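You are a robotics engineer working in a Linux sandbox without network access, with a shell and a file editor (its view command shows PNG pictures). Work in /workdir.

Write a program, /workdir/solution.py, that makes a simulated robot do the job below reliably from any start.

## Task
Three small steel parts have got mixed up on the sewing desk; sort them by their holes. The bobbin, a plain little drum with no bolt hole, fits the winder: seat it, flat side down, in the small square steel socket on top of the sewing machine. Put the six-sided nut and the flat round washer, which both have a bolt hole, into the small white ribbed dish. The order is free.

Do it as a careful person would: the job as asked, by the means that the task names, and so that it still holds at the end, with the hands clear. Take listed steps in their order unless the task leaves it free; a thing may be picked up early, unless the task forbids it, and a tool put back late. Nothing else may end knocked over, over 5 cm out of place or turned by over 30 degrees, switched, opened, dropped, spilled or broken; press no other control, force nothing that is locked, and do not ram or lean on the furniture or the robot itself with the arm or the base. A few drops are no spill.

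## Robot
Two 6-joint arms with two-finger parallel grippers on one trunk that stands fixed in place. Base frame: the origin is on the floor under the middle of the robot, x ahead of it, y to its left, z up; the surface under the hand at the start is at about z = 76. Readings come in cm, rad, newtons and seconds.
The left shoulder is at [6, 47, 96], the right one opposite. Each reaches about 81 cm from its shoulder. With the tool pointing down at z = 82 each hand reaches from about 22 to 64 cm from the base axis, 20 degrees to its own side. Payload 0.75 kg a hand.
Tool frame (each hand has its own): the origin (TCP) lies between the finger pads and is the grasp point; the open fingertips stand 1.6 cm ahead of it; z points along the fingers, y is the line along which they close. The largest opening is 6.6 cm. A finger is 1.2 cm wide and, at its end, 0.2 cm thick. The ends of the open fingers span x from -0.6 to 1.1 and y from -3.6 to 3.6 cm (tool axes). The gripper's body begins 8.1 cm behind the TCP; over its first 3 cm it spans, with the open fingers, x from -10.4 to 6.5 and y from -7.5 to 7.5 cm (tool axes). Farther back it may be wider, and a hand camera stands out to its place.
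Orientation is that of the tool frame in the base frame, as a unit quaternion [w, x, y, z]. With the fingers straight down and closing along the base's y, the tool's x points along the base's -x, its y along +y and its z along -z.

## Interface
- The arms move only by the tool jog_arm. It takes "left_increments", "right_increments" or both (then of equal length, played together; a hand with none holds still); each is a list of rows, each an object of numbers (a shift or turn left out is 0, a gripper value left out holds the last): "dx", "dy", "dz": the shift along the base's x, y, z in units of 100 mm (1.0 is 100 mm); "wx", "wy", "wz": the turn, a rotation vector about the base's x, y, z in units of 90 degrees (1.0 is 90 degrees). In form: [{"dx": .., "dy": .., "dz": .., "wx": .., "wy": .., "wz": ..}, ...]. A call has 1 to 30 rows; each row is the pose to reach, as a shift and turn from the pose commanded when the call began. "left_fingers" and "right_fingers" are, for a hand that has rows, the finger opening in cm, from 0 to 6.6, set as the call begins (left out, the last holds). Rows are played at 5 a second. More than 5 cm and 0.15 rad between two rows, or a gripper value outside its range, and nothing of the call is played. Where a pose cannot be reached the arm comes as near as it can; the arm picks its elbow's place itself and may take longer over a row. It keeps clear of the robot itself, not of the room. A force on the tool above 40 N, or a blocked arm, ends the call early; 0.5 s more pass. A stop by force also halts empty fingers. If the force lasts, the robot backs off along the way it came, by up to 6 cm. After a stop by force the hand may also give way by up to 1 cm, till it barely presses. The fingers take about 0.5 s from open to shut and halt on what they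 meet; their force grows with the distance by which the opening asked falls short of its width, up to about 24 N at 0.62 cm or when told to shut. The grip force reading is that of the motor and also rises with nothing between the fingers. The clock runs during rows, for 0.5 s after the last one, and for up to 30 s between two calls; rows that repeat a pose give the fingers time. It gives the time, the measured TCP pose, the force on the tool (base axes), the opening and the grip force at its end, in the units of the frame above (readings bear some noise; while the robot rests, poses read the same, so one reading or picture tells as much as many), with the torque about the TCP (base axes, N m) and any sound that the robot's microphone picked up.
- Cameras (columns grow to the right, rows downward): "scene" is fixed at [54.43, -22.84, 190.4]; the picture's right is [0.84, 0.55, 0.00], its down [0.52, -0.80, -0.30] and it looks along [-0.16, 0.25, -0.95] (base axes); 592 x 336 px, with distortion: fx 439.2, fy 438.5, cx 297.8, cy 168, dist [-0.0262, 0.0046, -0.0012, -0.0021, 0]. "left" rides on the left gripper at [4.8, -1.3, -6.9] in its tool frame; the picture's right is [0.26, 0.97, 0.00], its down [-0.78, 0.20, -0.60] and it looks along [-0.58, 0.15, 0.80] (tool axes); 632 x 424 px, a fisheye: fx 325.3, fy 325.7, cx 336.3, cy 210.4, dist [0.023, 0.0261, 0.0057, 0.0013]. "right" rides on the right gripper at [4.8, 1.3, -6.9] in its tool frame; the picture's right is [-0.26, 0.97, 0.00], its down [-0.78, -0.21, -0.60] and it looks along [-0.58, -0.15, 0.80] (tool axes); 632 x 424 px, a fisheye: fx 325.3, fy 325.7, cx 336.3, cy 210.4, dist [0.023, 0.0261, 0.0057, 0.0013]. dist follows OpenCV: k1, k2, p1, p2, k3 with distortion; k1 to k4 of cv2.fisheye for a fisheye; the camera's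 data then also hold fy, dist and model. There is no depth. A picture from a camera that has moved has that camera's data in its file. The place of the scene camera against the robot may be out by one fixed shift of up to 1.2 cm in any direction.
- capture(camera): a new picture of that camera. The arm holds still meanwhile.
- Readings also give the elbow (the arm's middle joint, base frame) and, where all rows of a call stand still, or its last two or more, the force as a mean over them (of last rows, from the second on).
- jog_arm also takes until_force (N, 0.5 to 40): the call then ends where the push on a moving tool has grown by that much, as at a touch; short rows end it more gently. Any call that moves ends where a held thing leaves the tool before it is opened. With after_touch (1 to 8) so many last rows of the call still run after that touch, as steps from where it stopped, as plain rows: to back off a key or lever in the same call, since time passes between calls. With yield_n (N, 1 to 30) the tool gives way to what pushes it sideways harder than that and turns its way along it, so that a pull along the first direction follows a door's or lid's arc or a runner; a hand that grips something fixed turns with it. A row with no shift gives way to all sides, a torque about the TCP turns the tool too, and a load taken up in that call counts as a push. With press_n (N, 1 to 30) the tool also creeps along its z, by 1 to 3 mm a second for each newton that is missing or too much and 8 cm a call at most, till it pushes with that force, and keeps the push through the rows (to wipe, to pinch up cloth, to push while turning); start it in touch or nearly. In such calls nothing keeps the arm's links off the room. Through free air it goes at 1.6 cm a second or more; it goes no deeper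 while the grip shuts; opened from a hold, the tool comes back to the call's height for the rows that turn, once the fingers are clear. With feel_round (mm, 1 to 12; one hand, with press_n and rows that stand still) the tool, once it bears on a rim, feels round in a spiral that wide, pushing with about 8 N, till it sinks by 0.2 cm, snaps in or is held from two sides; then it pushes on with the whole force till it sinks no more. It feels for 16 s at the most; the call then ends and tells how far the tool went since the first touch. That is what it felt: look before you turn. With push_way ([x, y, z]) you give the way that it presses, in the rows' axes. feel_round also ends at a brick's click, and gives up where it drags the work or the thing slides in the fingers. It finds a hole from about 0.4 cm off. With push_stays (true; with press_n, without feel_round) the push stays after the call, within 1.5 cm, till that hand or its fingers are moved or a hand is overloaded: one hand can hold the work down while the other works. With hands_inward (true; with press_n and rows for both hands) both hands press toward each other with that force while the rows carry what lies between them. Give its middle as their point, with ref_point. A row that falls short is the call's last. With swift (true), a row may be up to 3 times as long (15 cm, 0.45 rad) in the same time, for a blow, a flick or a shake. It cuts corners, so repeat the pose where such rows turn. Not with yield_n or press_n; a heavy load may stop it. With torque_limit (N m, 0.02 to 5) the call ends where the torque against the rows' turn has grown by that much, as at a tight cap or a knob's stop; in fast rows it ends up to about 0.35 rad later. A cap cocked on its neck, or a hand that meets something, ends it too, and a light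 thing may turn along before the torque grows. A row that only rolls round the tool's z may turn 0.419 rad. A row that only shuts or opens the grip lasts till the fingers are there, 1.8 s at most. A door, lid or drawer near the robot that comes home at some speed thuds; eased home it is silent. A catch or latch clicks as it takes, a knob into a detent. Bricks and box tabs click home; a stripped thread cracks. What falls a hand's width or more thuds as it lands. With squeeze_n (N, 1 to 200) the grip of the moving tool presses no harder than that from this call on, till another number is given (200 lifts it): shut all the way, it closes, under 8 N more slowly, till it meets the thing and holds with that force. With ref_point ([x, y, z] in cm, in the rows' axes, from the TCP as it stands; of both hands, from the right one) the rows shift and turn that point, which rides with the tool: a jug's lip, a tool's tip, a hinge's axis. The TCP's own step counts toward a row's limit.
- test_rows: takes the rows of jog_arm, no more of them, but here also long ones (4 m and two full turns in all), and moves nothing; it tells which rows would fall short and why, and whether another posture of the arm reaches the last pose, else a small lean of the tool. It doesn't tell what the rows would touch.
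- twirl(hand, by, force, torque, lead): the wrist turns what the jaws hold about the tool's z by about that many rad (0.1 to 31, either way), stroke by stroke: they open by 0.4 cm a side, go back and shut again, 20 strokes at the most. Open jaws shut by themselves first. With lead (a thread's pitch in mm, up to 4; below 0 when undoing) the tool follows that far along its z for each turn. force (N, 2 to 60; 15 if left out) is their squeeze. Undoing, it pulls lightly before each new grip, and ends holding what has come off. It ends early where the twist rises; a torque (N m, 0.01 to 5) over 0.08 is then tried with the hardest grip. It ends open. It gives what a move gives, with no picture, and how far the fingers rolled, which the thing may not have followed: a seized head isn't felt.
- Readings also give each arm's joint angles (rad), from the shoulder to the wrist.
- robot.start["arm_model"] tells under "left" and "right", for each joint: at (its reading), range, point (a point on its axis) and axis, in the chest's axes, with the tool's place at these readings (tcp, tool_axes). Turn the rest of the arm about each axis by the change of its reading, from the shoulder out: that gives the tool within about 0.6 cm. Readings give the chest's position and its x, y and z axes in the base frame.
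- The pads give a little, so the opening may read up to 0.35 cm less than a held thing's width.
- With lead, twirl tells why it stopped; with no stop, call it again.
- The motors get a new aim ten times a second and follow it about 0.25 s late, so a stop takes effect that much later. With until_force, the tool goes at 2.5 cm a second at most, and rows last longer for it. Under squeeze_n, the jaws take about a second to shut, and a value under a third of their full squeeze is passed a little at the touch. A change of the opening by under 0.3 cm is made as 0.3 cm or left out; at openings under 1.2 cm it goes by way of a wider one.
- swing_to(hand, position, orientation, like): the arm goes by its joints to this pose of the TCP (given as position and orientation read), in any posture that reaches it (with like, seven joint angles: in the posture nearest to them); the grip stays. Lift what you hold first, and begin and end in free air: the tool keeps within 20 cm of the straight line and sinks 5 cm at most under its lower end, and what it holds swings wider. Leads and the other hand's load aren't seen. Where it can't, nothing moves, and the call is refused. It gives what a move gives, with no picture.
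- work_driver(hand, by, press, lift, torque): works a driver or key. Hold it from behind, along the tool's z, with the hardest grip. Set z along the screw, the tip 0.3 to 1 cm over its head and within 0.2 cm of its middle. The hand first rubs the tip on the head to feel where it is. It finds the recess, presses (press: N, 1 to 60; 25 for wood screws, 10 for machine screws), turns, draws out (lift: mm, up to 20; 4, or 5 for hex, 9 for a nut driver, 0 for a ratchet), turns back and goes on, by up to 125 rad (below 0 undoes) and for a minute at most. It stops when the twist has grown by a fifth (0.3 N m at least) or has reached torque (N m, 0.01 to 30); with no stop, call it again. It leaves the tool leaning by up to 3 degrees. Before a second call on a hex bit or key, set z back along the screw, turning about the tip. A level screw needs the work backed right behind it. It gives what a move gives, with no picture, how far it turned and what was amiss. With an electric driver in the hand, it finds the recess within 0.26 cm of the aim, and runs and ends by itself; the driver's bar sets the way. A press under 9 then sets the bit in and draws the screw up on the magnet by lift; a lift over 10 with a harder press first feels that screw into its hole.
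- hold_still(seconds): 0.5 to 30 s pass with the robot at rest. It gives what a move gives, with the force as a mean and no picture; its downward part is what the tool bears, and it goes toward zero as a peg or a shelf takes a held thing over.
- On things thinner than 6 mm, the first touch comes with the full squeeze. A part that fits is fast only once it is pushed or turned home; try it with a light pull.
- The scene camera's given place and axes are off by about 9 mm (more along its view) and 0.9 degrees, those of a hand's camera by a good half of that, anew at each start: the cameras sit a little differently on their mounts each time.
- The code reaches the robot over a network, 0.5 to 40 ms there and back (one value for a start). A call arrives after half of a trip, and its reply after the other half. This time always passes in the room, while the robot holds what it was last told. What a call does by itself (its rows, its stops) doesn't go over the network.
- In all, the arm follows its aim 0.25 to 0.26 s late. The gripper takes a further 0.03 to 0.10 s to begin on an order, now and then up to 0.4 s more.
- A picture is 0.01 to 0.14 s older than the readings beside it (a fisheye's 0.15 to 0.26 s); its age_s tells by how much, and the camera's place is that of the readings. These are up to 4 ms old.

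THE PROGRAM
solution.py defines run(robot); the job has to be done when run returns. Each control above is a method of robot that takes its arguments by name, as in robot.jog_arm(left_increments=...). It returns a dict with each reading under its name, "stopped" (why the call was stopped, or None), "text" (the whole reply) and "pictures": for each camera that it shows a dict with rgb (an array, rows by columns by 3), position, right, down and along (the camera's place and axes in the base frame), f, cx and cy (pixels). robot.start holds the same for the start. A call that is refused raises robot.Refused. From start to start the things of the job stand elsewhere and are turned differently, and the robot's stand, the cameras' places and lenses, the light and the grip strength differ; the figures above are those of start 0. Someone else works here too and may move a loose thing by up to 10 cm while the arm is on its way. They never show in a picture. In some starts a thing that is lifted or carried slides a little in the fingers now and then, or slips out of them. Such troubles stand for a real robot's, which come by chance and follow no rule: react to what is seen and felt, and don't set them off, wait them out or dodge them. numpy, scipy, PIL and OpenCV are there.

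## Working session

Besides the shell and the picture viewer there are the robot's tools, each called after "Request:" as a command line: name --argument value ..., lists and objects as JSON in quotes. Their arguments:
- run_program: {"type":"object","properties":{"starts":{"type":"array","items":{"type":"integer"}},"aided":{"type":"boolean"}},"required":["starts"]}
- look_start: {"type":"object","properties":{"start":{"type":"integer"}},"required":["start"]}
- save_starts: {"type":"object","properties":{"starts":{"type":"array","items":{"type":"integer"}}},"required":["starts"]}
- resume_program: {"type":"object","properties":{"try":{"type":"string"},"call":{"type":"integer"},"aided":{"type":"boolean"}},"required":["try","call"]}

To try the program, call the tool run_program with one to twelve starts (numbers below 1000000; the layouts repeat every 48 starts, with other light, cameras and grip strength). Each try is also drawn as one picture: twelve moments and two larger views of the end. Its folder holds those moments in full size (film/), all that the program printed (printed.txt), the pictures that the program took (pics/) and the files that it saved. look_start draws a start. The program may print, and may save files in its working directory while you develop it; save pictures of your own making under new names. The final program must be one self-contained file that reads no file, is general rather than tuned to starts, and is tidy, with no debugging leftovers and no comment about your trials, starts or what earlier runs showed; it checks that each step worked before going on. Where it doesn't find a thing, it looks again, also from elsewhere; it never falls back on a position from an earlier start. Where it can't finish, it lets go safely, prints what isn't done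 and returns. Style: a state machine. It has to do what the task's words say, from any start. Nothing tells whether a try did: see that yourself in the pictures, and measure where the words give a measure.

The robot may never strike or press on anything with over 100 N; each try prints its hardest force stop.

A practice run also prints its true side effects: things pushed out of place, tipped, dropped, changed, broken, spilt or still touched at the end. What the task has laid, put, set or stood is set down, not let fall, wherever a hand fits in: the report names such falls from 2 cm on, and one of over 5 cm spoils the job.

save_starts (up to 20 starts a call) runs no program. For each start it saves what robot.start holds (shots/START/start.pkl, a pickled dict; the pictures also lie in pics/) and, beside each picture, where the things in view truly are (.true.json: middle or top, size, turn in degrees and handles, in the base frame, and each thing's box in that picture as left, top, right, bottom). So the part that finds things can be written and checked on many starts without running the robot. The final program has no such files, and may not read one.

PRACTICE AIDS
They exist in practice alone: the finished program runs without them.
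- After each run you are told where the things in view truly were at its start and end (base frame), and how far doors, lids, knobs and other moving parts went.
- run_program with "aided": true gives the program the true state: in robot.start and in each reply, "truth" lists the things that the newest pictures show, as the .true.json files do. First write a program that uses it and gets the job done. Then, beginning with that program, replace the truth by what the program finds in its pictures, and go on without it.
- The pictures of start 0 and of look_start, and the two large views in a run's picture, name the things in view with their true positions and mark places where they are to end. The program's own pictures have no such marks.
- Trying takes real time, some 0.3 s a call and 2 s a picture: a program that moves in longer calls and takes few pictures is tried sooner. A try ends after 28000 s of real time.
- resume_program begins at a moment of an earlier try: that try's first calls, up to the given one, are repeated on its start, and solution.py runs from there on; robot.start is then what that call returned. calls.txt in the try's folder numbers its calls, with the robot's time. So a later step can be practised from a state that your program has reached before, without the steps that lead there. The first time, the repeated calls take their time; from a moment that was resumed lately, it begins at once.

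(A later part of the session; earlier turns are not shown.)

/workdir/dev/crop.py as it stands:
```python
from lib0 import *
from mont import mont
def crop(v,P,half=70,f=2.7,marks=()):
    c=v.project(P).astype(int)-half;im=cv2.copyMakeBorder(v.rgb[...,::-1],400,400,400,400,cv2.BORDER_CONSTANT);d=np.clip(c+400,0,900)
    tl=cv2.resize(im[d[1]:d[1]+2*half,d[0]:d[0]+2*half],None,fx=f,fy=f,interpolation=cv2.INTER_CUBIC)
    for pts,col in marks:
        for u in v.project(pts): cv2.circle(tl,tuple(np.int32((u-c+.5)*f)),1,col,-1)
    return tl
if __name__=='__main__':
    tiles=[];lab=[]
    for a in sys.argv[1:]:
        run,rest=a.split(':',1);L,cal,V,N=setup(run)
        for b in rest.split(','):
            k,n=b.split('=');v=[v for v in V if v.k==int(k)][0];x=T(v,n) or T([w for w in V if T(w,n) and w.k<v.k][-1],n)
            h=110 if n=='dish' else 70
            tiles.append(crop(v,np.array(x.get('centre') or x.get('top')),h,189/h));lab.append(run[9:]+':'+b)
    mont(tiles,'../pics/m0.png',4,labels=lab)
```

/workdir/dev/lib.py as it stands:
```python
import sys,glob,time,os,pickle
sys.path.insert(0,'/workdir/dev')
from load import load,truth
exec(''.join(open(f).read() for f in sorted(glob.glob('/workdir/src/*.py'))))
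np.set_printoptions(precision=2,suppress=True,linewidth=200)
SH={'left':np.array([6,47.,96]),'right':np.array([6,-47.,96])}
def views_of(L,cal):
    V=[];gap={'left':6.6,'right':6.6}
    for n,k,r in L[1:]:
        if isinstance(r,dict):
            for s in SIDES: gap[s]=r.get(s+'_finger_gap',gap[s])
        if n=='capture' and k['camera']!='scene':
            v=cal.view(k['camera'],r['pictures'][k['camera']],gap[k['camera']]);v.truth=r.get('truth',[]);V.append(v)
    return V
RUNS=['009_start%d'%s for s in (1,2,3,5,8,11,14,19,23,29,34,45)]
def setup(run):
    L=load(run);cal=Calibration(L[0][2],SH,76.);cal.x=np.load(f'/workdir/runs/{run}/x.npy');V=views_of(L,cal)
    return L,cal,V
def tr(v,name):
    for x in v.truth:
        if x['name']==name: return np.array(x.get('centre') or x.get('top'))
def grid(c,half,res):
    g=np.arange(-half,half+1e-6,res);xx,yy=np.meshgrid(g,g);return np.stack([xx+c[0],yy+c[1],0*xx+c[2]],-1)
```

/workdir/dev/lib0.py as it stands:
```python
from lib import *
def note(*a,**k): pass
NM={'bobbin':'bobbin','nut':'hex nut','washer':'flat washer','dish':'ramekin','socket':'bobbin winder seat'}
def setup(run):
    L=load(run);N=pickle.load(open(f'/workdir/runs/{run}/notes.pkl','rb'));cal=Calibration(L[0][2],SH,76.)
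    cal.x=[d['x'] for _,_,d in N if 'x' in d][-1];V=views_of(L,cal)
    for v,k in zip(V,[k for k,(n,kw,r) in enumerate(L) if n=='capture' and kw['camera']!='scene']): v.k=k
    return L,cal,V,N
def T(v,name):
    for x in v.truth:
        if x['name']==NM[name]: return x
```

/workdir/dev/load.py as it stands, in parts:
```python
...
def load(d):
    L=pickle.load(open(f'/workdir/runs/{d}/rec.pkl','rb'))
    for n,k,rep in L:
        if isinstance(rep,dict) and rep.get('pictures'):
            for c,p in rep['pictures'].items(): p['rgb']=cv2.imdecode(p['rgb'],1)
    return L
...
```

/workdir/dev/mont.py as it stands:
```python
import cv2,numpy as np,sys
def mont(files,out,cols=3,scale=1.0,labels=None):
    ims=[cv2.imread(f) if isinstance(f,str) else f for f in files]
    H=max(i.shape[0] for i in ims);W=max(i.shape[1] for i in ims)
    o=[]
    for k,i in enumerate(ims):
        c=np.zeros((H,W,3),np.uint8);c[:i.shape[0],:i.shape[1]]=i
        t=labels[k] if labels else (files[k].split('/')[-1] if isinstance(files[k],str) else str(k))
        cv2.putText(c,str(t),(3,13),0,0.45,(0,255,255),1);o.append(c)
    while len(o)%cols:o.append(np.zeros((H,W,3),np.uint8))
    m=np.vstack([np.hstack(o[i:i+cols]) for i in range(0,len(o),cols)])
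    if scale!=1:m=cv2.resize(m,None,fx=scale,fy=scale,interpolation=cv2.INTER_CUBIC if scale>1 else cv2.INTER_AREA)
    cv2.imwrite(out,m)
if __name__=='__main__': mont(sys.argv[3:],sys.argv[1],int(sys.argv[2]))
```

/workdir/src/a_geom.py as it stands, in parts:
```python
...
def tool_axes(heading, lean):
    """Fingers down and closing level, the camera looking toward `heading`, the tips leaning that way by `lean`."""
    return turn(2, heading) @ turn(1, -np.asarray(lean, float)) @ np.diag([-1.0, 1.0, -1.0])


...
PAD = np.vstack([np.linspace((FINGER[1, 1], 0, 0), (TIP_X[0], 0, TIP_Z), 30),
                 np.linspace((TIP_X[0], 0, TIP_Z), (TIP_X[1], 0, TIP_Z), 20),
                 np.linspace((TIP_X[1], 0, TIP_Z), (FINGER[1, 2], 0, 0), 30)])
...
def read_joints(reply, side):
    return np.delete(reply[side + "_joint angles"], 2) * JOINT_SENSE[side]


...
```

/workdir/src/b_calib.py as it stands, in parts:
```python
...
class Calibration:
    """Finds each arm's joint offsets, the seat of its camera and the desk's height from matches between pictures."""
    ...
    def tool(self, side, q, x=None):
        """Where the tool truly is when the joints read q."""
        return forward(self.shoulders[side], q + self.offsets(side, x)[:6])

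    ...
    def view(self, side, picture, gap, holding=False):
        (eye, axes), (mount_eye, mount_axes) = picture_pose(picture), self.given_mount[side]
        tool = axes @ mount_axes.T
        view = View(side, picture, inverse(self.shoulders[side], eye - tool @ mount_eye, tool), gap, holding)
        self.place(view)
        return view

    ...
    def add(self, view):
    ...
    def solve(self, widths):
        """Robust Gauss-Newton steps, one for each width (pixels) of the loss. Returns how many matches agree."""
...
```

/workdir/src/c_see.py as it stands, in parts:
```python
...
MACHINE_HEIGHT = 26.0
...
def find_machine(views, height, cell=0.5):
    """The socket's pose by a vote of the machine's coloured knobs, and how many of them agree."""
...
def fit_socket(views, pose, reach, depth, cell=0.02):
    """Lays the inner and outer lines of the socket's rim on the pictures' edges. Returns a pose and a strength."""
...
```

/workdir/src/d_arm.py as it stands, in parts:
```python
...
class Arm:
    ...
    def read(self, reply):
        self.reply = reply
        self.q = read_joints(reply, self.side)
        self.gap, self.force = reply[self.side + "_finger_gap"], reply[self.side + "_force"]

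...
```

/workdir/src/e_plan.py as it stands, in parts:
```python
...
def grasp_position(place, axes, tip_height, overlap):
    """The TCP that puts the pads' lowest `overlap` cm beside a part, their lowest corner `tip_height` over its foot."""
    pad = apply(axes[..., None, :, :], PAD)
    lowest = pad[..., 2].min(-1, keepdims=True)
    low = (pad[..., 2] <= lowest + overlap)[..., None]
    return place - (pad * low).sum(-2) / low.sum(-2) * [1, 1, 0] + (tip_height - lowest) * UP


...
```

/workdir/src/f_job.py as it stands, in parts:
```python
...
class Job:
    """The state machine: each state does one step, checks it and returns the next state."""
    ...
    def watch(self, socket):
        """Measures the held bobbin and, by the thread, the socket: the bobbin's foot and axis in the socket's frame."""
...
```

View /workdir/pics/m0.png

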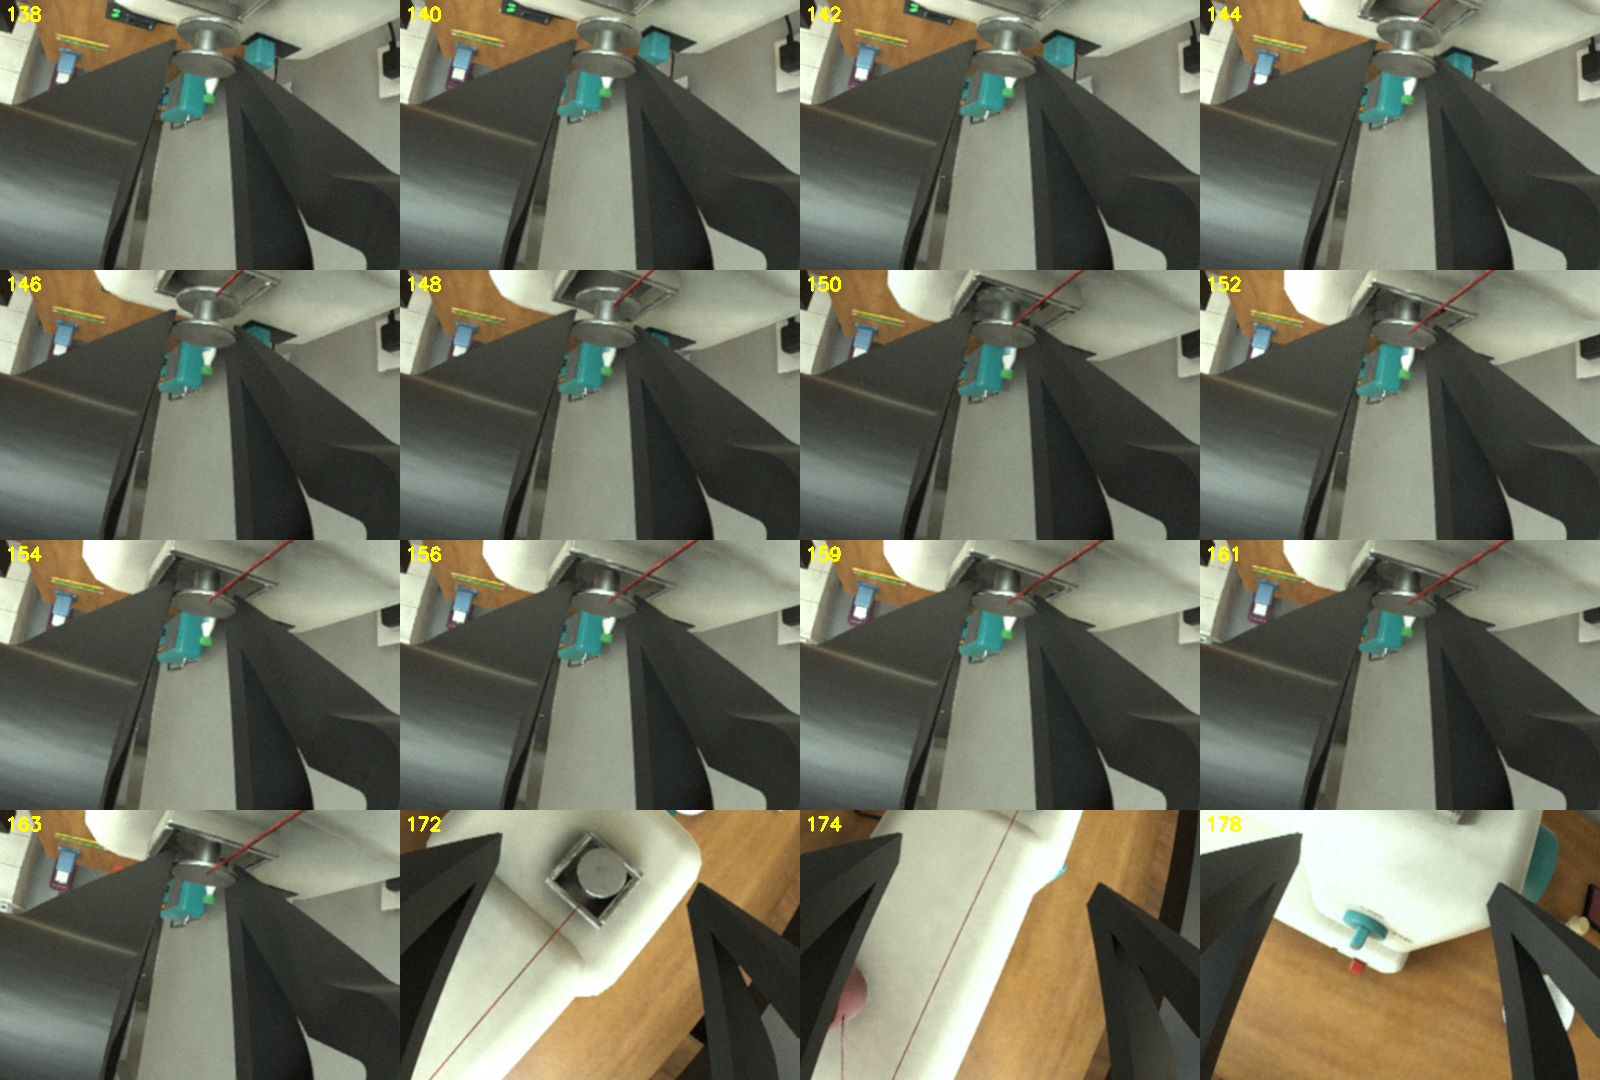

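View /workdir/pics/m1.png

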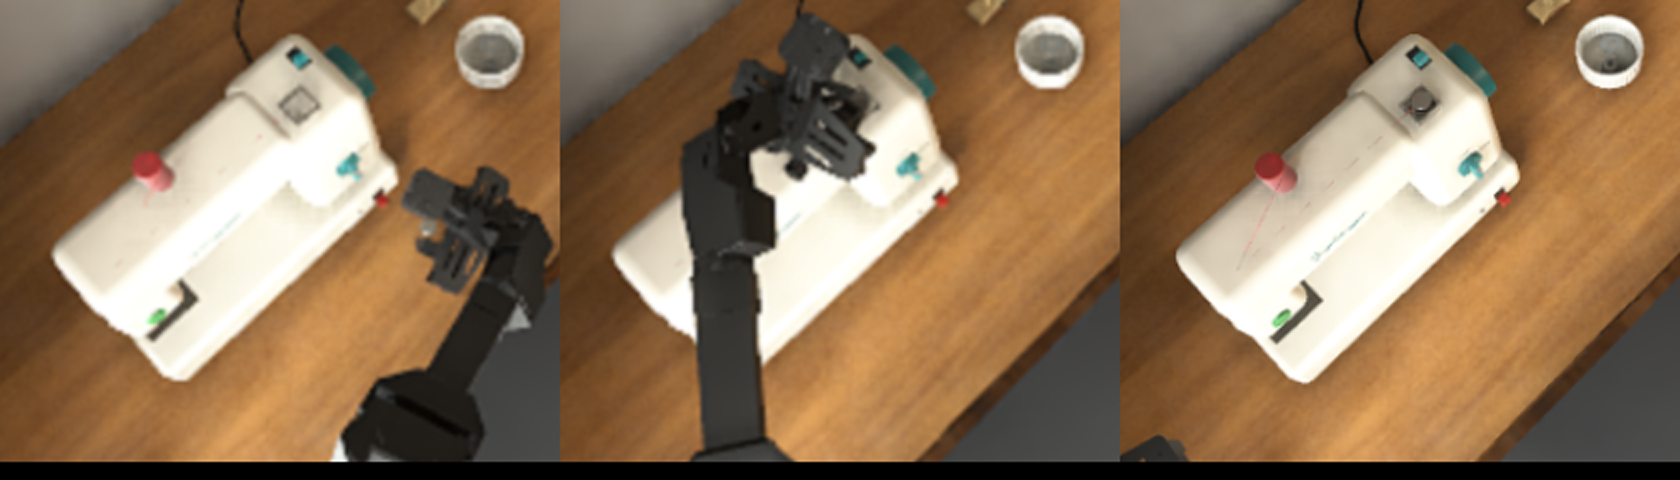

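```bash
cd /workdir/runs/023_start1274; python3 - <<'E'
import cv2,glob,numpy as np
fs=['film/09_242s.png','film/10_271s.png','film/11_322s.png'];ims=[cv2.GaussianBlur(cv2.imread(f).astype(np.float32),None,1) for f in fs]
def shift(a,b,c,r=7):
    x,y=c
    m=cv2.matchTemplate(b[y-r-5:y+r+5,x-r-5:x+r+5],a[y-r:y+r,x-r:x+r],cv2.TM_CCOEFF_NORMED);_,v,_,(i,j)=cv2.minMaxLoc(m)
    if 0<i<10 and 0<j<10:
        dx=(m[j,i-1]-m[j,i+1])/2/(m[j,i-1]+m[j,i+1]-2*v);dy=(m[j-1,i]-m[j+1,i])/2/(m[j-1,i]+m[j+1,i]-2*v)
        return round(float(i+dx-5),1),round(float(j+dy-5),1),round(v,2)
for name,c in dict(corner=(108,276),dial=(254,233),switch=(271,250),wheel=(262,195),dish=(310,176)).items():
    print(name,[shift(ims[0],b,c) for b in ims[1:]])
E
cd /workdir/dev; sed -n '/== seat/,$p' ../runs/020_start43/notes.txt | cut -c1-100; cat ins.py path.py; python3 ins.py 020_start43 | tail -14; grep -A3 "^13[0-9] " ../runs/020_start43/calls.txt | head -20
```

```text
corner [(0.0, 0.1, 1.0), (2.0, 1.6, 1.0)]
dial [(-0.2, -0.1, 0.99), (0.6, -1.1, 0.96)]
switch [(0.0, -0.1, 1.0), (0.7, -1.0, 0.99)]
wheel [(0.1, 0.2, 1.0), (0.9, -0.1, 0.99)]
dish [(-0.2, -0.3, 0.98), (-0.7, -1.1, 0.95)]
[109] == seat
[110]   watch c0.18 [ 0.15  0.08 -0.03] s0.35 [0.1  0.03 0.03]
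[110]   insert [-0.06 -0.13  2.  ] [ 0.   -0.01] 0.00 0 F21
[112]   watch c0.19 [-0.    0.02 -0.03] s0.35 [-0.03 -0.04  0.05]
[112]   insert [ 0.09 -0.31  2.03] [-0.  0.] 0.00 0 F7
[114]   watch c0.19 [-0.01 -0.01  0.01] s0.40 [-0.01  0.01 -0.05]
[114]   insert [ 0.02 -0.21  1.41] [-0.   -0.01] 0.00 0 F9
[116]   watch c0.13 [ 0.01  0.01 -0.  ] s0.37 [ 0.02 -0.01  0.05]
[116]   insert [-0.02 -0.17  1.07] [ 0.   -0.01] 0.00 0 F3
[118]   watch c0.15 [-0.01 -0.   -0.01] s0.34 [-0.04 -0.02  0.01]
[118]   insert [-0.05 -0.    0.94] [ 0.   -0.03] 0.00 0 F12
[120]   watch c0.18 [ 0.01  0.   -0.  ] s0.38 [ 0.04  0.02 -0.01]
[120]   insert [0.02 0.04 0.62] [ 0.   -0.03] 0.08 0 F9
[122]   watch c0.13 [ 0.1   0.12 -0.16] s0.36 [-0.    0.13 -0.29]
[122]   insert [ 0.06  0.17 -0.03] [ 0.11 -0.42] 0.13 0 F8
[124]   watch c0.12 [ 0.03  0.01 -0.  ] s0.36 [ 0.02 -0.01  0.05]
[124]   insert [ 0.17 -0.02 -0.07] [ 0.12 -0.45] 0.04 0 F15
[126]   watch c0.12 [ 0.03  0.02 -0.03] s0.38 [0.12 0.02 0.07]
[126]   insert [ 0.31 -0.01 -0.03] [ 0.1  -0.37] 0.00 0 F19
[128]   watch c0.10 [-0.01 -0.01  0.03] s0.43 [-0.09 -0.05  0.02]
[128]   insert [ 0.25 -0.07  0.03] [ 0.1  -0.36] 0.04 0 F17
[130]   watch c0.11 [0.01 0.   0.02] s0.39 [ 0.02 -0.01  0.05]
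[130]   insert [ 0.25 -0.18  0.02] [ 0.1  -0.34] 0.00 0 F19
[132]   watch c0.11 [-0.03 -0.02  0.02] s0.39 [-0.06 -0.01 -0.04]
[132]   insert [ 0.22 -0.22  0.01] [ 0.1  -0.34] 0.03 0 F19
[136] == check_socket
[144] on machine [-0.06 -0.24  0.  ] 0.63
[144] seated [-0.17 -0.24  0.05] [0. 0. 1.] 0.36
[144] == choose
[144] == finish
from lib0 import *
from crop import crop
from mont import mont
import re
# per watch: estimate against truth
show=len(sys.argv)>2
for d in sorted(glob.glob(f'/workdir/runs/{sys.argv[1]}*'),key=lambda s:int(s.split('start')[1])):
    run=d[14:];L,cal,V,N=setup(run);so=[x['socket'] for k,_,x in N if 'socket' in x]
    if not so: continue
    so=so[-1];Rm=turn(2,so[3]);S=np.array([T(v,'socket') for v in V if T(v,'socket')][-1]['top']);print(run);tl=[];lab=[]
    for v in V:
        txt=[t for k,t,_ in N if k==v.k and t and ('insert' in t or 'watch' in t or 'seated' in t)]
        if txt and T(v,'bobbin'):
            b=T(v,'bobbin');print('  %d true %s t%d'%(v.k,(np.array(b['centre'])-S-.6*UP)@Rm,b['tilt']),' '.join(txt))
            if show and int(sys.argv[2])<=v.k<=int(sys.argv[3]): tl.append(crop(v,so[:3]+(np.array(b['centre'])-S),90,1.6));lab.append(str(v.k))
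    if show: mont(tl,'../pics/m0.png',5,labels=lab)
from lib0 import *
# compact insertion log: true foot per step
for d in sorted(glob.glob(f'/workdir/runs/{sys.argv[1]}*'),key=lambda s:int(s.split('start')[1])):
    L=pickle.load(open(d+'/rec.pkl','rb'));N=pickle.load(open(d+'/notes.pkl','rb'));so=[x['socket'] for k,_,x in N if 'socket' in x]
    if not so: continue
    Rm=turn(2,so[-1][3]);tr=lambda r,n:[x for x in r.get('truth',[]) if x['name']==NM[n]];S=[tr(r,'socket')[0]['top'] for _,_,r in L if isinstance(r,dict) and tr(r,'socket')][-1]
    o=d.split('start')[1]+' lean '+[t for k,t,_ in N if t and t.startswith('down')][-1].split()[-1]+':'
    for k,t,_ in N:
        if t and ('insert' in t or 'seated' in t) and tr(L[k][2],'bobbin'):
            b=tr(L[k][2],'bobbin')[0];p=(np.array(b['centre'])-S-.6*UP)@Rm;o+=' %s%.0f,%.0f,%.0f%s'%('=>' if 'seated' in t else '',*(p*10+.01),'t%d'%b['tilt'] if b['tilt']>3 else '')
    print(o.replace('-0,','0,'))
020_start43
  110 true [ 0.  -0.3  1.9] t0   watch c0.18 [ 0.15  0.08 -0.03] s0.35 [0.1  0.03 0.03]   insert [-0.06 -0.13  2.  ] [ 0.   -0.01] 0.00 0 F21
  112 true [ 0.1 -0.4  2. ] t1   watch c0.19 [-0.    0.02 -0.03] s0.35 [-0.03 -0.04  0.05]   insert [ 0.09 -0.31  2.03] [-0.  0.] 0.00 0 F7
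  114 true [ 0.1 -0.3  1.3] t1   watch c0.19 [-0.01 -0.01  0.01] s0.40 [-0.01  0.01 -0.05]   insert [ 0.02 -0.21  1.41] [-0.   -0.01] 0.00 0 F9
  116 true [ 0.  -0.3  1. ] t1   watch c0.13 [ 0.01  0.01 -0.  ] s0.37 [ 0.02 -0.01  0.05]   insert [-0.02 -0.17  1.07] [ 0.   -0.01] 0.00 0 F3
  118 true [ 0.  -0.1  0.8] t1   watch c0.15 [-0.01 -0.   -0.01] s0.34 [-0.04 -0.02  0.01]   insert [-0.05 -0.    0.94] [ 0.   -0.03] 0.00 0 F12
  120 true [0.  0.  0.5] t2   watch c0.18 [ 0.01  0.   -0.  ] s0.38 [ 0.04  0.02 -0.01]   insert [0.02 0.04 0.62] [ 0.   -0.03] 0.08 0 F9
  122 true [ 0.1 -0.1  0.1] t2   watch c0.13 [ 0.1   0.12 -0.16] s0.36 [-0.    0.13 -0.29]   insert [ 0.06  0.17 -0.03] [ 0.11 -0.42] 0.13 0 F8
  124 true [ 0.2 -0.2 -0. ] t0   watch c0.12 [ 0.03  0.01 -0.  ] s0.36 [ 0.02 -0.01  0.05]   insert [ 0.17 -0.02 -0.07] [ 0.12 -0.45] 0.04 0 F15
  126 true [ 0.2 -0.2 -0. ] t0   watch c0.12 [ 0.03  0.02 -0.03] s0.38 [0.12 0.02 0.07]   insert [ 0.31 -0.01 -0.03] [ 0.1  -0.37] 0.00 0 F19
  128 true [ 0.2 -0.2 -0. ] t0   watch c0.10 [-0.01 -0.01  0.03] s0.43 [-0.09 -0.05  0.02]   insert [ 0.25 -0.07  0.03] [ 0.1  -0.36] 0.04 0 F17
  130 true [ 0.2 -0.2 -0. ] t1   watch c0.11 [0.01 0.   0.02] s0.39 [ 0.02 -0.01  0.05]   insert [ 0.25 -0.18  0.02] [ 0.1  -0.34] 0.00 0 F19
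  132 true [ 0.1 -0.2  0.1] t1   watch c0.11 [-0.03 -0.02  0.02] s0.39 [-0.06 -0.01 -0.04]   insert [ 0.22 -0.22  0.01] [ 0.1  -0.34] 0.03 0 F19
  144 true [ 0.  -0.2 -0. ] t0 seated [-0.17 -0.24  0.05] [0. 0. 1.] 0.36
130 260.5 s capture
131 261.7 s jog_arm
132 261.7 s capture
133 263.2 s jog_arm
134 265.3 s jog_arm
135 267.8 s jog_arm
136 269.4 s jog_arm
137 274.4 s jog_arm
138 279.4 s jog_arm
139 279.4 s capture
140 282.6 s jog_arm
141 282.6 s capture
142 289.4 s jog_arm
```

```bash
cd /workdir/dev; cat lib0.py; cat ../runs/023_start1274/pics/163_left.json; echo; for d in ../runs/023_*; do echo -n "$d: "; awk '{t=$2; if($4=="jog_arm" && p=="capture") last=t-pt; if ($4=="capture") {n++}; printf "%s%.1f ", ($4=="capture"?"c":""), t-pt; pt=t; p=$4}' $d/calls.txt | tr ' ' '\n' | tail -32 | tr '\n' ' ' | sed 's/c0\.[01] /c /g'; echo; done
```

```text
from lib import *
def note(*a,**k): pass
NM={'bobbin':'bobbin','nut':'hex nut','washer':'flat washer','dish':'ramekin','socket':'bobbin winder seat'}
def setup(run):
    L=load(run);N=pickle.load(open(f'/workdir/runs/{run}/notes.pkl','rb'));cal=Calibration(L[0][2],SH,76.)
    cal.x=[d['x'] for _,_,d in N if 'x' in d][-1];V=views_of(L,cal)
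    for v,k in zip(V,[k for k,(n,kw,r) in enumerate(L) if n=='capture' and kw['camera']!='scene']): v.k=k
    return L,cal,V,N
def T(v,name):
    for x in v.truth:
        if x['name']==NM[name]: return x
{"position": [45.07, 16.16, 106.31], "right": [0.9174, 0.3351, -0.2148], "down": [0.271, -0.1308, 0.9536], "along": [0.2914, -0.933, -0.2108], "f": 325.3, "cx": 336.3, "cy": 210.4, "fy": 325.7, "dist": [0.023, 0.0261, 0.0057, 0.0013], "model": "fisheye", "age_s": 0.194}
../runs/023_start1009: c 1.2 c 1.2 c 1.2 c 1.3 c 1.2 c 1.2 c 1.2 c 1.3 c 6.0 1.2 2.1 2.6 1.3 4.9 4.7 c 3.1 c 6.6 6.4 c 5.2 3.9 
../runs/023_start1062: 2.4 c 1.2 c 1.2 c 1.2 c 1.3 c 1.2 c 1.2 c 1.2 c 1.2 c 1.4 2.2 2.5 1.3 5.2 4.7 c 3.2 c 6.3 6.2 c 5.3 3.9 
../runs/023_start1115: 1.1 5.2 4.7 2.1 c 1.2 c 1.2 c 1.2 c 1.2 c 1.2 c 1.3 c 6.8 1.1 2.1 2.6 1.3 5.1 4.8 c 2.8 c 6.9 6.3 c 5.3 3.9 
../runs/023_start1168: 1.1 1.3 1.1 6.7 2.1 c 1.2 c 1.2 c 1.2 c 1.2 c 1.2 c 1.2 c 1.2 c 2.2 2.1 2.5 1.4 5.7 c 5.4 c 5.7 c 5.3 3.9 
../runs/023_start1221: 1.2 c 1.2 c 1.2 c 1.2 c 1.2 c 1.2 c 1.2 c 1.2 c 2.3 2.1 2.5 2.2 3.8 3.5 c 5.2 4.5 4.6 c 6.8 6.3 c 5.1 3.9 
../runs/023_start1274: c 1.2 c 1.2 c 1.2 c 1.3 c 1.2 c 1.3 c 1.2 c 1.3 c 6.0 1.2 1.9 2.6 1.7 5.4 5.0 c 3.4 c 6.3 5.9 c 5.2 3.9 
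../runs/023_start1327: 1.1 6.1 2.1 c 1.2 c 1.2 c 1.2 c 1.2 c 1.1 c 1.2 c 1.3 c 2.2 2.2 2.5 1.4 4.9 4.6 c 3.2 c 6.8 6.3 c 5.2 4.0 
../runs/023_start1380: c 1.2 c 1.2 c 1.1 c 1.1 c 1.1 c 1.2 c 1.2 c 1.2 c 1.1 c 1.4 2.1 2.6 1.3 6.4 6.3 c 5.6 c 5.9 c 5.3 3.9 
../runs/023_start1433: 4.4 2.1 c 1.2 c 1.2 c 1.2 c 1.2 c 1.2 c 1.2 c 1.2 c 6.0 1.1 2.1 2.5 1.3 4.9 4.7 c 3.2 c 6.6 6.1 c 5.3 4.1 
../runs/023_start1486: 1.2 1.1 1.3 1.1 7.0 2.1 c 1.2 c 1.2 c 1.2 c 1.2 c 1.2 c 1.2 c 6.0 1.1 2.1 2.5 1.3 6.0 c 5.4 c 5.9 c 5.3 3.9 
../runs/023_start1539: c 1.2 c 1.2 c 1.2 c 1.2 c 1.2 c 1.2 c 1.2 c 1.2 c 1.3 c 6.0 1.1 2.1 2.5 1.3 6.0 c 5.7 c 5.4 c 5.0 4.0 
../runs/023_start1592: 1.2 c 1.1 c 1.2 c 1.2 c 1.1 c 1.2 c 1.2 c 1.1 c 1.2 c 1.2 2.1 2.5 1.3 4.8 4.5 4.5 c 5.8 c 5.7 c 5.4 3.9 
```

```bash
cd /workdir/dev; cat > rel.py <<'E'
from lib0 import *
np.set_printoptions(precision=2,suppress=True,linewidth=220)
for pre in sys.argv[1:]:
  for d in sorted(glob.glob(f'/workdir/runs/{pre}*'),key=lambda s:int(s.split('start')[1])):
    L=pickle.load(open(d+'/rec.pkl','rb'));N=pickle.load(open(d+'/notes.pkl','rb'))
    ks=[k for k,t,_ in N if t and 'insert' in t]
    if not ks: continue
    cs=[k for k,t,x in N if x.get('state')=='check_socket' and k>ks[0]][0]
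    k=max(j for j in ks if j<cs);txt=[t for j,t,_ in N if j==k and t and 'insert' in t][0]
    side='left' if L[k][1]['camera']=='left' else 'right'
    cal=Calibration(L[0][2],SH,76.);cal.x=[x['x'] for _,_,x in N if 'x' in x][-1];so=[x['socket'] for _,_,x in N if 'socket' in x][-1]
    tcp,ax=cal.tool(side,read_joints(L[k-1][2],side));tip=(tcp+PAD@ax.T)[:,2].min()-so[2]
    head=np.degrees(np.arctan2(ax[1,1],ax[0,1])-so[3])%90
    lean=[t for j,t,_ in N if t and t.startswith('down') and j<k][-1].split()[-1]
    o=f"{d[14:]:14s} lean {lean:>3} hd {head:2.0f} tip {tip:5.2f} n{len([j for j in ks if j<cs]):2d} h{txt.split(']')[0].split()[-1]:>5} gap {L[k-1][2][side+'_finger_gap']:.2f}"
    t0=L[k-1][2]['time']
    for j in range(k+1,k+4):
        r=L[j][2];o+=f" | {r['time']-t0:.1f}s g{r[side+'_finger_gap']:.2f} gf{r[side+'_gripper_force']:.0f} F{np.linalg.norm(r[side+'_force']):.0f}";t0=r['time']
    print(o)
E
python3 rel.py 018 019 020 021 024
```

```text
018_start5     lean  35 hd 15 tip  0.47 n 5 h 0.13 gap 1.92 | 1.4s g2.84 gf0 F11 | 2.1s g2.84 gf0 F25 | 2.5s g2.84 gf0 F10
018_start10    lean  40 hd 20 tip  0.74 n10 h  0.2 gap 1.88 | 1.4s g2.81 gf0 F11 | 2.2s g2.77 gf0 F24 | 2.5s g2.77 gf0 F20
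018_start16    lean -25 hd 19 tip  0.52 n22 h 0.14 gap 1.94 | 1.8s g2.74 gf0 F2 | 2.1s g2.74 gf0 F23 | 2.6s g2.74 gf0 F9
018_start17    lean  30 hd 14 tip  0.44 n15 h 0.23 gap 1.89 | 6.0s g2.13 gf0 F9 | 1.1s g2.13 gf0 F9 | 2.2s g2.80 gf0 F23
018_start18    lean -30 hd 26 tip  0.77 n10 h  0.3 gap 1.89 | 1.9s g2.79 gf0 F4 | 2.1s g2.79 gf0 F25 | 2.5s g2.79 gf0 F8
018_start20    lean  35 hd 16 tip  0.61 n 5 h 0.21 gap 1.96 | 2.3s g2.76 gf0 F4 | 2.1s g2.76 gf0 F15 | 2.5s g2.76 gf0 F9
018_start21    lean  40 hd 25 tip  0.31 n 9 h 0.03 gap 1.90 | 1.8s g2.78 gf0 F3 | 2.1s g2.78 gf0 F27 | 2.5s g2.78 gf0 F9
018_start22    lean  40 hd 20 tip  0.47 n13 h 0.18 gap 1.92 | 6.9s g2.16 gf0 F7 | 1.1s g2.16 gf0 F6 | 2.1s g2.80 gf0 F23
018_start23    lean -25 hd 20 tip  0.37 n 7 h-0.01 gap 1.90 | 1.8s g2.66 gf0 F2 | 2.1s g2.81 gf0 F25 | 2.5s g2.81 gf0 F12
018_start40    lean -20 hd 10 tip  0.52 n 6 h 0.04 gap 1.95 | 2.3s g2.77 gf0 F6 | 2.1s g2.77 gf0 F10 | 2.7s g2.77 gf0 F10
019_start16    lean -25 hd 20 tip  0.43 n16 h-0.02 gap 1.94 | 2.0s g2.70 gf0 F2 | 2.2s g2.74 gf0 F23 | 2.5s g2.74 gf0 F9
019_start18    lean -30 hd 25 tip  0.59 n 9 h 0.17 gap 1.93 | 1.8s g2.82 gf0 F9 | 2.2s g2.81 gf0 F29 | 2.5s g2.81 gf0 F10
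019_start24    lean  35 hd 15 tip  0.55 n13 h 0.27 gap 1.94 | 6.0s g2.13 gf0 F10 | 1.1s g2.13 gf0 F10 | 2.1s g2.83 gf0 F21
019_start25    lean  40 hd 25 tip  0.52 n 8 h  0.2 gap 1.87 | 2.4s g2.74 gf0 F6 | 2.1s g2.77 gf0 F28 | 2.5s g2.77 gf0 F9
019_start26    lean  35 hd 16 tip  0.38 n 8 h 0.29 gap 1.89 | 6.9s g2.14 gf0 F8 | 1.1s g2.14 gf0 F8 | 2.1s g2.79 gf0 F24
019_start27    lean  40 hd 15 tip  0.82 n10 h 0.28 gap 1.96 | 1.2s g2.69 gf0 F9 | 2.1s g2.76 gf0 F18 | 2.6s g2.76 gf0 F12
019_start28    lean  40 hd 15 tip  0.40 n 8 h 0.14 gap 1.87 | 6.0s g2.12 gf0 F9 | 1.2s g2.12 gf0 F10 | 2.1s g2.77 gf0 F24
019_start30    lean  40 hd 15 tip  0.55 n 8 h 0.06 gap 1.92 | 6.8s g2.15 gf0 F14 | 1.1s g2.15 gf0 F14 | 2.2s g2.81 gf0 F27
019_start31    lean  35 hd 20 tip  0.42 n10 h 0.19 gap 1.88 | 2.3s g2.78 gf0 F5 | 2.1s g2.78 gf0 F25 | 2.5s g2.78 gf0 F11
019_start32    lean  35 hd 16 tip  0.73 n10 h 0.33 gap 1.91 | 1.5s g2.78 gf0 F11 | 2.1s g2.81 gf0 F23 | 2.5s g2.81 gf0 F10
020_start26    lean  35 hd 15 tip  0.43 n 8 h 0.15 gap 1.89 | 6.0s g2.14 gf0 F12 | 1.1s g2.14 gf0 F11 | 2.1s g2.79 gf0 F21
020_start33    lean  45 hd 26 tip  0.40 n10 h 0.15 gap 1.90 | 6.0s g2.24 gf0 F8 | 1.1s g2.24 gf0 F7 | 2.2s g2.81 gf0 F33
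020_start35    lean  35 hd 20 tip  0.47 n 8 h 0.06 gap 1.96 | 2.3s g2.85 gf0 F4 | 2.1s g2.85 gf0 F22 | 2.5s g2.85 gf0 F8
020_start36    lean -30 hd 20 tip  0.83 n 9 h 0.33 gap 1.88 | 1.8s g2.78 gf0 F1 | 2.2s g2.78 gf0 F9 | 2.5s g2.78 gf0 F8
020_start37    lean -30 hd 21 tip  0.73 n18 h 0.44 gap 1.89 | 1.2s g2.66 gf0 F2 | 2.2s g2.77 gf0 F22 | 2.5s g2.77 gf0 F8
020_start38    lean -30 hd 20 tip  0.36 n 8 h 0.12 gap 1.88 | 1.8s g2.81 gf1 F3 | 2.2s g2.77 gf0 F16 | 2.5s g2.77 gf0 F7
020_start41    lean  40 hd 16 tip  0.26 n11 h 0.08 gap 1.89 | 6.0s g2.09 gf0 F4 | 1.1s g2.09 gf0 F4 | 2.1s g2.79 gf0 F25
020_start42    lean  45 hd 31 tip  0.12 n12 h 0.03 gap 1.88 | 2.3s g2.78 gf0 F5 | 2.1s g2.78 gf0 F19 | 2.6s g2.78 gf0 F24
020_start43    lean  40 hd 14 tip  0.52 n12 h 0.01 gap 1.86 | 1.5s g2.76 gf0 F6 | 2.1s g2.76 gf0 F15 | 2.5s g2.76 gf0 F21
020_start44    lean  40 hd 15 tip  0.43 n11 h  0.1 gap 1.88 | 6.1s g2.15 gf0 F11 | 1.1s g2.15 gf0 F10 | 2.1s g2.77 gf0 F27
020_start46    lean  30 hd 15 tip  0.53 n 7 h 0.18 gap 1.96 | 6.8s g2.10 gf0 F3 | 1.2s g2.10 gf0 F4 | 2.1s g2.76 gf0 F18
020_start47    lean  40 hd 20 tip  0.49 n10 h 0.34 gap 1.96 | 6.0s g2.16 gf0 F16 | 1.1s g2.16 gf0 F17 | 2.1s g2.75 gf0 F24
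021_start2     lean  30 hd 15 tip  0.53 n 9 h 0.24 gap 1.86 | 2.2s g2.77 gf0 F6 | 2.2s g2.77 gf0 F24 | 2.5s g2.77 gf0 F9
021_start13    lean  45 hd 30 tip  0.60 n13 h 0.32 gap 1.89 | 1.6s g2.82 gf0 F17 | 2.1s g2.82 gf0 F28 | 2.5s g2.82 gf0 F26
021_start29    lean  40 hd 15 tip  0.61 n 8 h 0.21 gap 1.88 | 6.1s g2.15 gf0 F17 | 1.1s g2.15 gf0 F18 | 2.2s g2.77 gf0 F21
021_start36    lean -30 hd 20 tip  0.73 n11 h 0.26 gap 1.94 | 1.6s g2.80 gf0 F2 | 2.1s g2.84 gf0 F10 | 2.6s g2.84 gf0 F8
024_start1274  lean  35 hd 16 tip  0.50 n 8 h 0.13 gap 1.89 | 6.1s g2.14 gf0 F19 | 1.1s g2.14 gf0 F20 | 2.2s g2.79 gf0 F20
```

```bash
cd /workdir/dev; cat > rp.py <<'E'
import sys,glob,json,pickle,cv2,numpy as np
np.set_printoptions(precision=2,suppress=True,linewidth=200)
src=''.join(open(f).read() for f in sorted(glob.glob('/workdir/src/*.py')))
def note(t,**k):
    if t: print(t)
exec(src)
start=pickle.load(open('/workdir/runs/024_start1274/rec.pkl','rb'))[0][2]
D='/workdir/runs/023_start1274/pics/'
def pic(n):
    j=json.load(open(f'{D}{n}.json'));j['rgb']=cv2.imread(f'{D}{n}.png')[...,::-1];return j
class R: pass
R.start=start;job=Job(R);cal=job.calibration
names=sorted(f[len(D):-4] for f in glob.glob(D+'*.png'))[3:]
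for n in names[:16]: cal.add(cal.view(n[4:],pic(n),6.6))
print(cal.solve(np.r_[np.geomspace(30,0.7,16),[0.7]*3]),cal.desk)
m,_=find_machine(cal.views,cal.desk+MACHINE_HEIGHT);print(m,names[26:32])
vs=[cal.view('left',pic(n),6.6) for n in('104_left','106_left','111_left')]
p,_=fit_socket(vs,m,1.0,.1);p,s=fit_socket(vs,p,.3,.1);print(p,s)
job.part='bobbin';job.arm=arm=job.arms['left'];arm.gap=1.9;job.lean=np.radians(35);socket=p.copy();job.held=None
for n in[138,140,142,144,146,148,150,152,154,156,159,161,163]:
    v=cal.view('left',pic(f'{n}_left'),1.9);arm.q=v.q;arm.look=lambda v=v:v
    tcp,ax=arm.pose
    if job.held is None:
        a=tool_axes(0,job.lean);job.held=-grasp_position(np.zeros(3),a,.4,.8)@a
    foot,pole=job.watch(socket)
    print(n,'foot',foot,'pole',pole[:2],'tcp',tcp-p[:3],'tip %.2f'%((tcp+PAD@ax.T)[:,2].min()-socket[2]),'held',job.held)
E
python3 rp.py
```

```text
1961 76.02317895530167
[ 47.5    7.5  102.02  -0.03] ['111_left', '115_left', '117_left', '122_left', '124_left', '138_left']
[ 47.63   7.76 101.94  -0.03] 0.9842335457603134
  watch c0.18 [ 0.1  -0.02  0.08] s0.27 [ 0.06  0.07 -0.11]
138 foot [-0.19 -0.07  2.25] pole [0.   0.01] tcp [-0.2   0.25  4.53] tip 2.75 held [1.1  0.07 1.95]
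  watch c0.15 [-0.01 -0.    0.  ] s0.25 [ 0.05  0.02 -0.01]
140 foot [ 0.24 -0.28  2.23] pole [-0.01  0.02] tcp [0.14 0.03 4.52] tip 2.74 held [1.11 0.12 1.95]
  watch c0.19 [-0.02 -0.   -0.01] s0.26 [-0.05 -0.02  0.01]
142 foot [ 0.06 -0.39  2.03] pole [-0.01  0.03] tcp [-0.02 -0.06  4.31] tip 2.53 held [1.1  0.07 1.95]
  watch c0.19 [ 0.03  0.03 -0.03] s0.32 [0. 0. 0.]
144 foot [-0.07 -0.17  1.45] pole [-0.    0.01] tcp [-0.09  0.18  3.69] tip 1.95 held [1.1  0.07 1.95]
  watch c0.21 [-0.01 -0.03  0.05] s0.29 [0. 0. 0.]
146 foot [ 0.02 -0.14  1.2 ] pole [ 0.   -0.06] tcp [-0.02  0.17  3.5 ] tip 1.70 held [1.1  0.07 1.95]
  watch c0.20 [-0.    0.   -0.01] s0.27 [-0.01  0.02 -0.05]
148 foot [ 0.03 -0.1   0.81] pole [ 0.   -0.06] tcp [-0.    0.2   3.14] tip 1.35 held [1.14 0.06 1.98]
  watch c0.18 [ 0.02  0.02 -0.04] s0.23 [0. 0. 0.]
150 foot [-0.05 -0.1   0.3 ] pole [-0.01  0.01] tcp [-0.06  0.22  2.59] tip 0.85 held [1.14 0.06 1.98]
  watch c0.18 [-0.01 -0.02  0.04] s0.17 [ 0.01 -0.02  0.05]
152 foot [ 0.05 -0.09  0.09] pole [-0.01  0.01] tcp [0.01 0.22 2.37] tip 0.59 held [1.1  0.07 1.96]
  watch c0.17 [-0.02 -0.01  0.01] s0.22 [-0.1   0.11 -0.32]
154 foot [ 0.01 -0.13 -0.24] pole [ 0.06 -0.38] tcp [0.07 0.1  2.36] tip 0.58 held [ 1.39 -0.01  2.12]
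  watch c0.16 [ 0.01  0.   -0.  ] s0.16 [ 0.05  0.02 -0.01]
156 foot [ 0.11 -0.14 -0.28] pole [ 0.06 -0.37] tcp [0.13 0.09 2.32] tip 0.55 held [1.41 0.04 2.12]
  watch c0.15 [ 0.01  0.02 -0.03] s0.19 [-0.   -0.13  0.29]
159 foot [ 0.1  -0.31  0.  ] pole [ 0.01 -0.02] tcp [0.13 0.1  2.28] tip 0.55 held [1.12 0.02 1.99]
  watch c0.16 [ 0.02 -0.01  0.04] s0.20 [ 0.05  0.02 -0.01]
161 foot [ 0.15 -0.32 -0.02] pole [ 0.01 -0.01] tcp [0.15 0.08 2.3 ] tip 0.53 held [1.13 0.06 1.99]
  watch c0.12 [-0.08 -0.05  0.04] s0.19 [-0.16  0.03 -0.21]
163 foot [-0.04 -0.44 -0.22] pole [ 0.06 -0.34] tcp [ 0.12 -0.05  2.31] tip 0.55 held [ 1.32 -0.09  2.11]
```

```bash
cd /workdir/dev; cat > tl.py <<'E'
from lib0 import *
import re
for pre in sys.argv[1:]:
  for d in sorted(glob.glob(f'/workdir/runs/{pre}*'),key=lambda s:int(s.split('start')[1])):
    L=pickle.load(open(d+'/rec.pkl','rb'));N=pickle.load(open(d+'/notes.pkl','rb'))
    tr=lambda r,n:[x for x in r.get('truth',[]) if x['name']==NM[n]];o=[]
    for k,t,_ in N:
        if t and 'insert' in t and tr(L[k][2],'bobbin'):
            v=[np.array(a.split(),float) for a in re.findall(r'\[(.*?)\]',t)]
            if len(v)<2: continue
            b=tr(L[k][2],'bobbin')[0];tilt=np.linalg.norm(v[1]);h=v[0][2]
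            if (tilt>0.1 or b['tilt']>6) and h<0.8: o.append(f"h{h:.2f} t{tilt:.2f}/true h{b['centre'][2]-102.6:.1f} t{np.sin(np.radians(b['tilt'])):.2f}")
    if o: print(d[14:],'; '.join(o))
E
python3 tl.py 017 018 019 020 021 024
```

```text
017_start9 h0.67 t0.15/true h0.6 t0.12; h0.38 t0.21/true h0.3 t0.17; h0.38 t0.21/true h0.3 t0.17; h0.22 t0.14/true h0.2 t0.17; h0.23 t0.14/true h0.2 t0.17; h0.23 t0.14/true h0.2 t0.17
017_start13 h0.43 t0.19/true h0.2 t0.14; h0.18 t0.13/true h0.1 t0.16; h0.17 t0.13/true h0.2 t0.16; h0.18 t0.13/true h0.2 t0.16; h0.19 t0.08/true h0.2 t0.16
017_start23 h0.45 t0.21/true h0.5 t0.28; h0.37 t0.14/true h0.5 t0.34; h0.29 t0.20/true h0.4 t0.41; h0.28 t0.06/true h0.4 t0.41; h0.58 t0.16/true h0.7 t0.41; h0.58 t0.16/true h0.7 t0.41; h0.58 t0.16/true h0.7 t0.41; h0.58 t0.16/true h0.7 t0.41; h0.58 t0.16/true h0.7 t0.41; h0.52 t0.15/true h0.7 t0.41; h0.38 t0.15/true h0.6 t0.42; h0.41 t0.08/true h0.6 t0.42; h0.43 t0.14/true h0.6 t0.42; h0.36 t0.08/true h0.6 t0.42; h0.69 t0.08/true h0.8 t0.45; h0.44 t0.15/true h0.6 t0.44; h0.36 t0.08/true h0.5 t0.45; h0.20 t0.14/true h0.5 t0.45; h0.30 t0.08/true h0.5 t0.45; h0.30 t0.08/true h0.5 t0.45; h0.30 t0.08/true h0.5 t0.45
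018_start10 h0.54 t0.21/true h0.5 t0.22; h0.28 t0.21/true h0.2 t0.21; h0.21 t0.14/true h0.2 t0.16; h0.21 t0.15/true h0.1 t0.16; h0.20 t0.15/true h0.1 t0.16
018_start16 h0.78 t0.21/true h1.0 t0.02; h0.51 t0.20/true h0.7 t0.02; h0.63 t0.20/true h0.7 t0.02; h0.61 t0.20/true h0.7 t0.02; h0.56 t0.19/true h0.7 t0.02; h0.60 t0.19/true h0.7 t0.02; h0.49 t0.19/true h0.6 t0.07; h0.50 t0.19/true h0.6 t0.14; h0.39 t0.19/true h0.6 t0.14; h0.39 t0.19/true h0.6 t0.14; h0.46 t0.19/true h0.6 t0.14; h0.48 t0.19/true h0.6 t0.14; h0.46 t0.19/true h0.6 t0.14; h0.47 t0.19/true h0.6 t0.14; h0.49 t0.19/true h0.6 t0.14; h0.50 t0.19/true h0.6 t0.14; h0.42 t0.19/true h0.6 t0.14; h0.14 t0.19/true h0.4 t0.33; h0.67 t0.42/true h0.9 t0.41; h0.74 t0.42/true h0.9 t0.42; h0.40 t0.19/true h0.6 t0.17; h0.37 t0.19/true h0.6 t0.16; h0.37 t0.19/true h0.6 t0.16; h0.35 t0.19/true h0.5 t0.16; h0.33 t0.27/true h0.5 t0.16; h0.29 t0.20/true h0.5 t0.16; h0.29 t0.21/true h0.5 t0.14; h0.32 t0.21/true h0.5 t0.14; h0.28 t0.22/true h0.5 t0.12
018_start18 h0.51 t0.15/true h0.5 t0.22; h0.50 t0.07/true h0.5 t0.22; h0.45 t0.07/true h0.5 t0.24; h0.44 t0.07/true h0.4 t0.31; h0.34 t0.07/true h0.4 t0.36; h0.30 t0.07/true h0.4 t0.37; h0.30 t0.07/true h0.3 t0.37; h0.76 t0.15/true h0.9 t0.36; h0.76 t0.34/true h0.9 t0.36; h0.76 t0.21/true h0.9 t0.36; h0.76 t0.34/true h0.9 t0.36; h0.76 t0.40/true h0.9 t0.36; h0.78 t0.14/true h0.9 t0.36; h0.78 t0.34/true h0.9 t0.36; h0.15 t0.41/true h0.3 t0.34; h0.14 t0.42/true h0.3 t0.36; h0.16 t0.42/true h0.3 t0.36; h0.23 t0.42/true h0.3 t0.36; h0.12 t0.43/true h0.3 t0.36; h0.12 t0.43/true h0.3 t0.36; h0.11 t0.43/true h0.3 t0.36; h0.22 t0.43/true h0.4 t0.36; h0.19 t0.42/true h0.4 t0.36; h0.20 t0.36/true h0.4 t0.36; h0.11 t0.42/true h0.4 t0.36
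018_start21 h0.12 t0.41/true h0.6 t0.00; h0.07 t0.48/true h0.6 t0.00
018_start22 h0.65 t0.15/true h0.6 t0.16; h0.31 t0.28/true h0.3 t0.29; h0.24 t0.21/true h0.2 t0.19; h0.22 t0.15/true h0.2 t0.17; h0.21 t0.15/true h0.2 t0.16; h0.18 t0.15/true h0.2 t0.16
018_start23 h0.55 t0.21/true h0.5 t0.02; h0.12 t0.21/true h0.1 t0.02
019_start24 h0.49 t0.20/true h0.5 t0.24; h0.30 t0.32/true h0.3 t0.33; h0.30 t0.32/true h0.3 t0.29; h0.31 t0.25/true h0.3 t0.29; h0.27 t0.30/true h0.3 t0.28
020_start36 h0.29 t0.49/true h0.5 t0.56; h0.33 t0.47/true h0.5 t0.56
020_start37 h0.78 t0.04/true h0.3 t0.26; h0.78 t0.04/true h0.3 t0.26
020_start38 h0.37 t0.15/true h0.8 t0.02; h0.12 t0.15/true h0.6 t0.02
020_start43 h-0.03 t0.43/true h0.1 t0.03; h-0.07 t0.47/true h0.0 t0.00; h-0.03 t0.38/true h0.0 t0.00; h0.03 t0.37/true h0.0 t0.00; h0.02 t0.35/true h0.0 t0.02; h0.01 t0.35/true h0.1 t0.02
021_start36 h0.40 t0.12/true h0.4 t0.03; h0.28 t0.18/true h0.3 t0.03; h0.26 t0.11/true h0.3 t0.05
```

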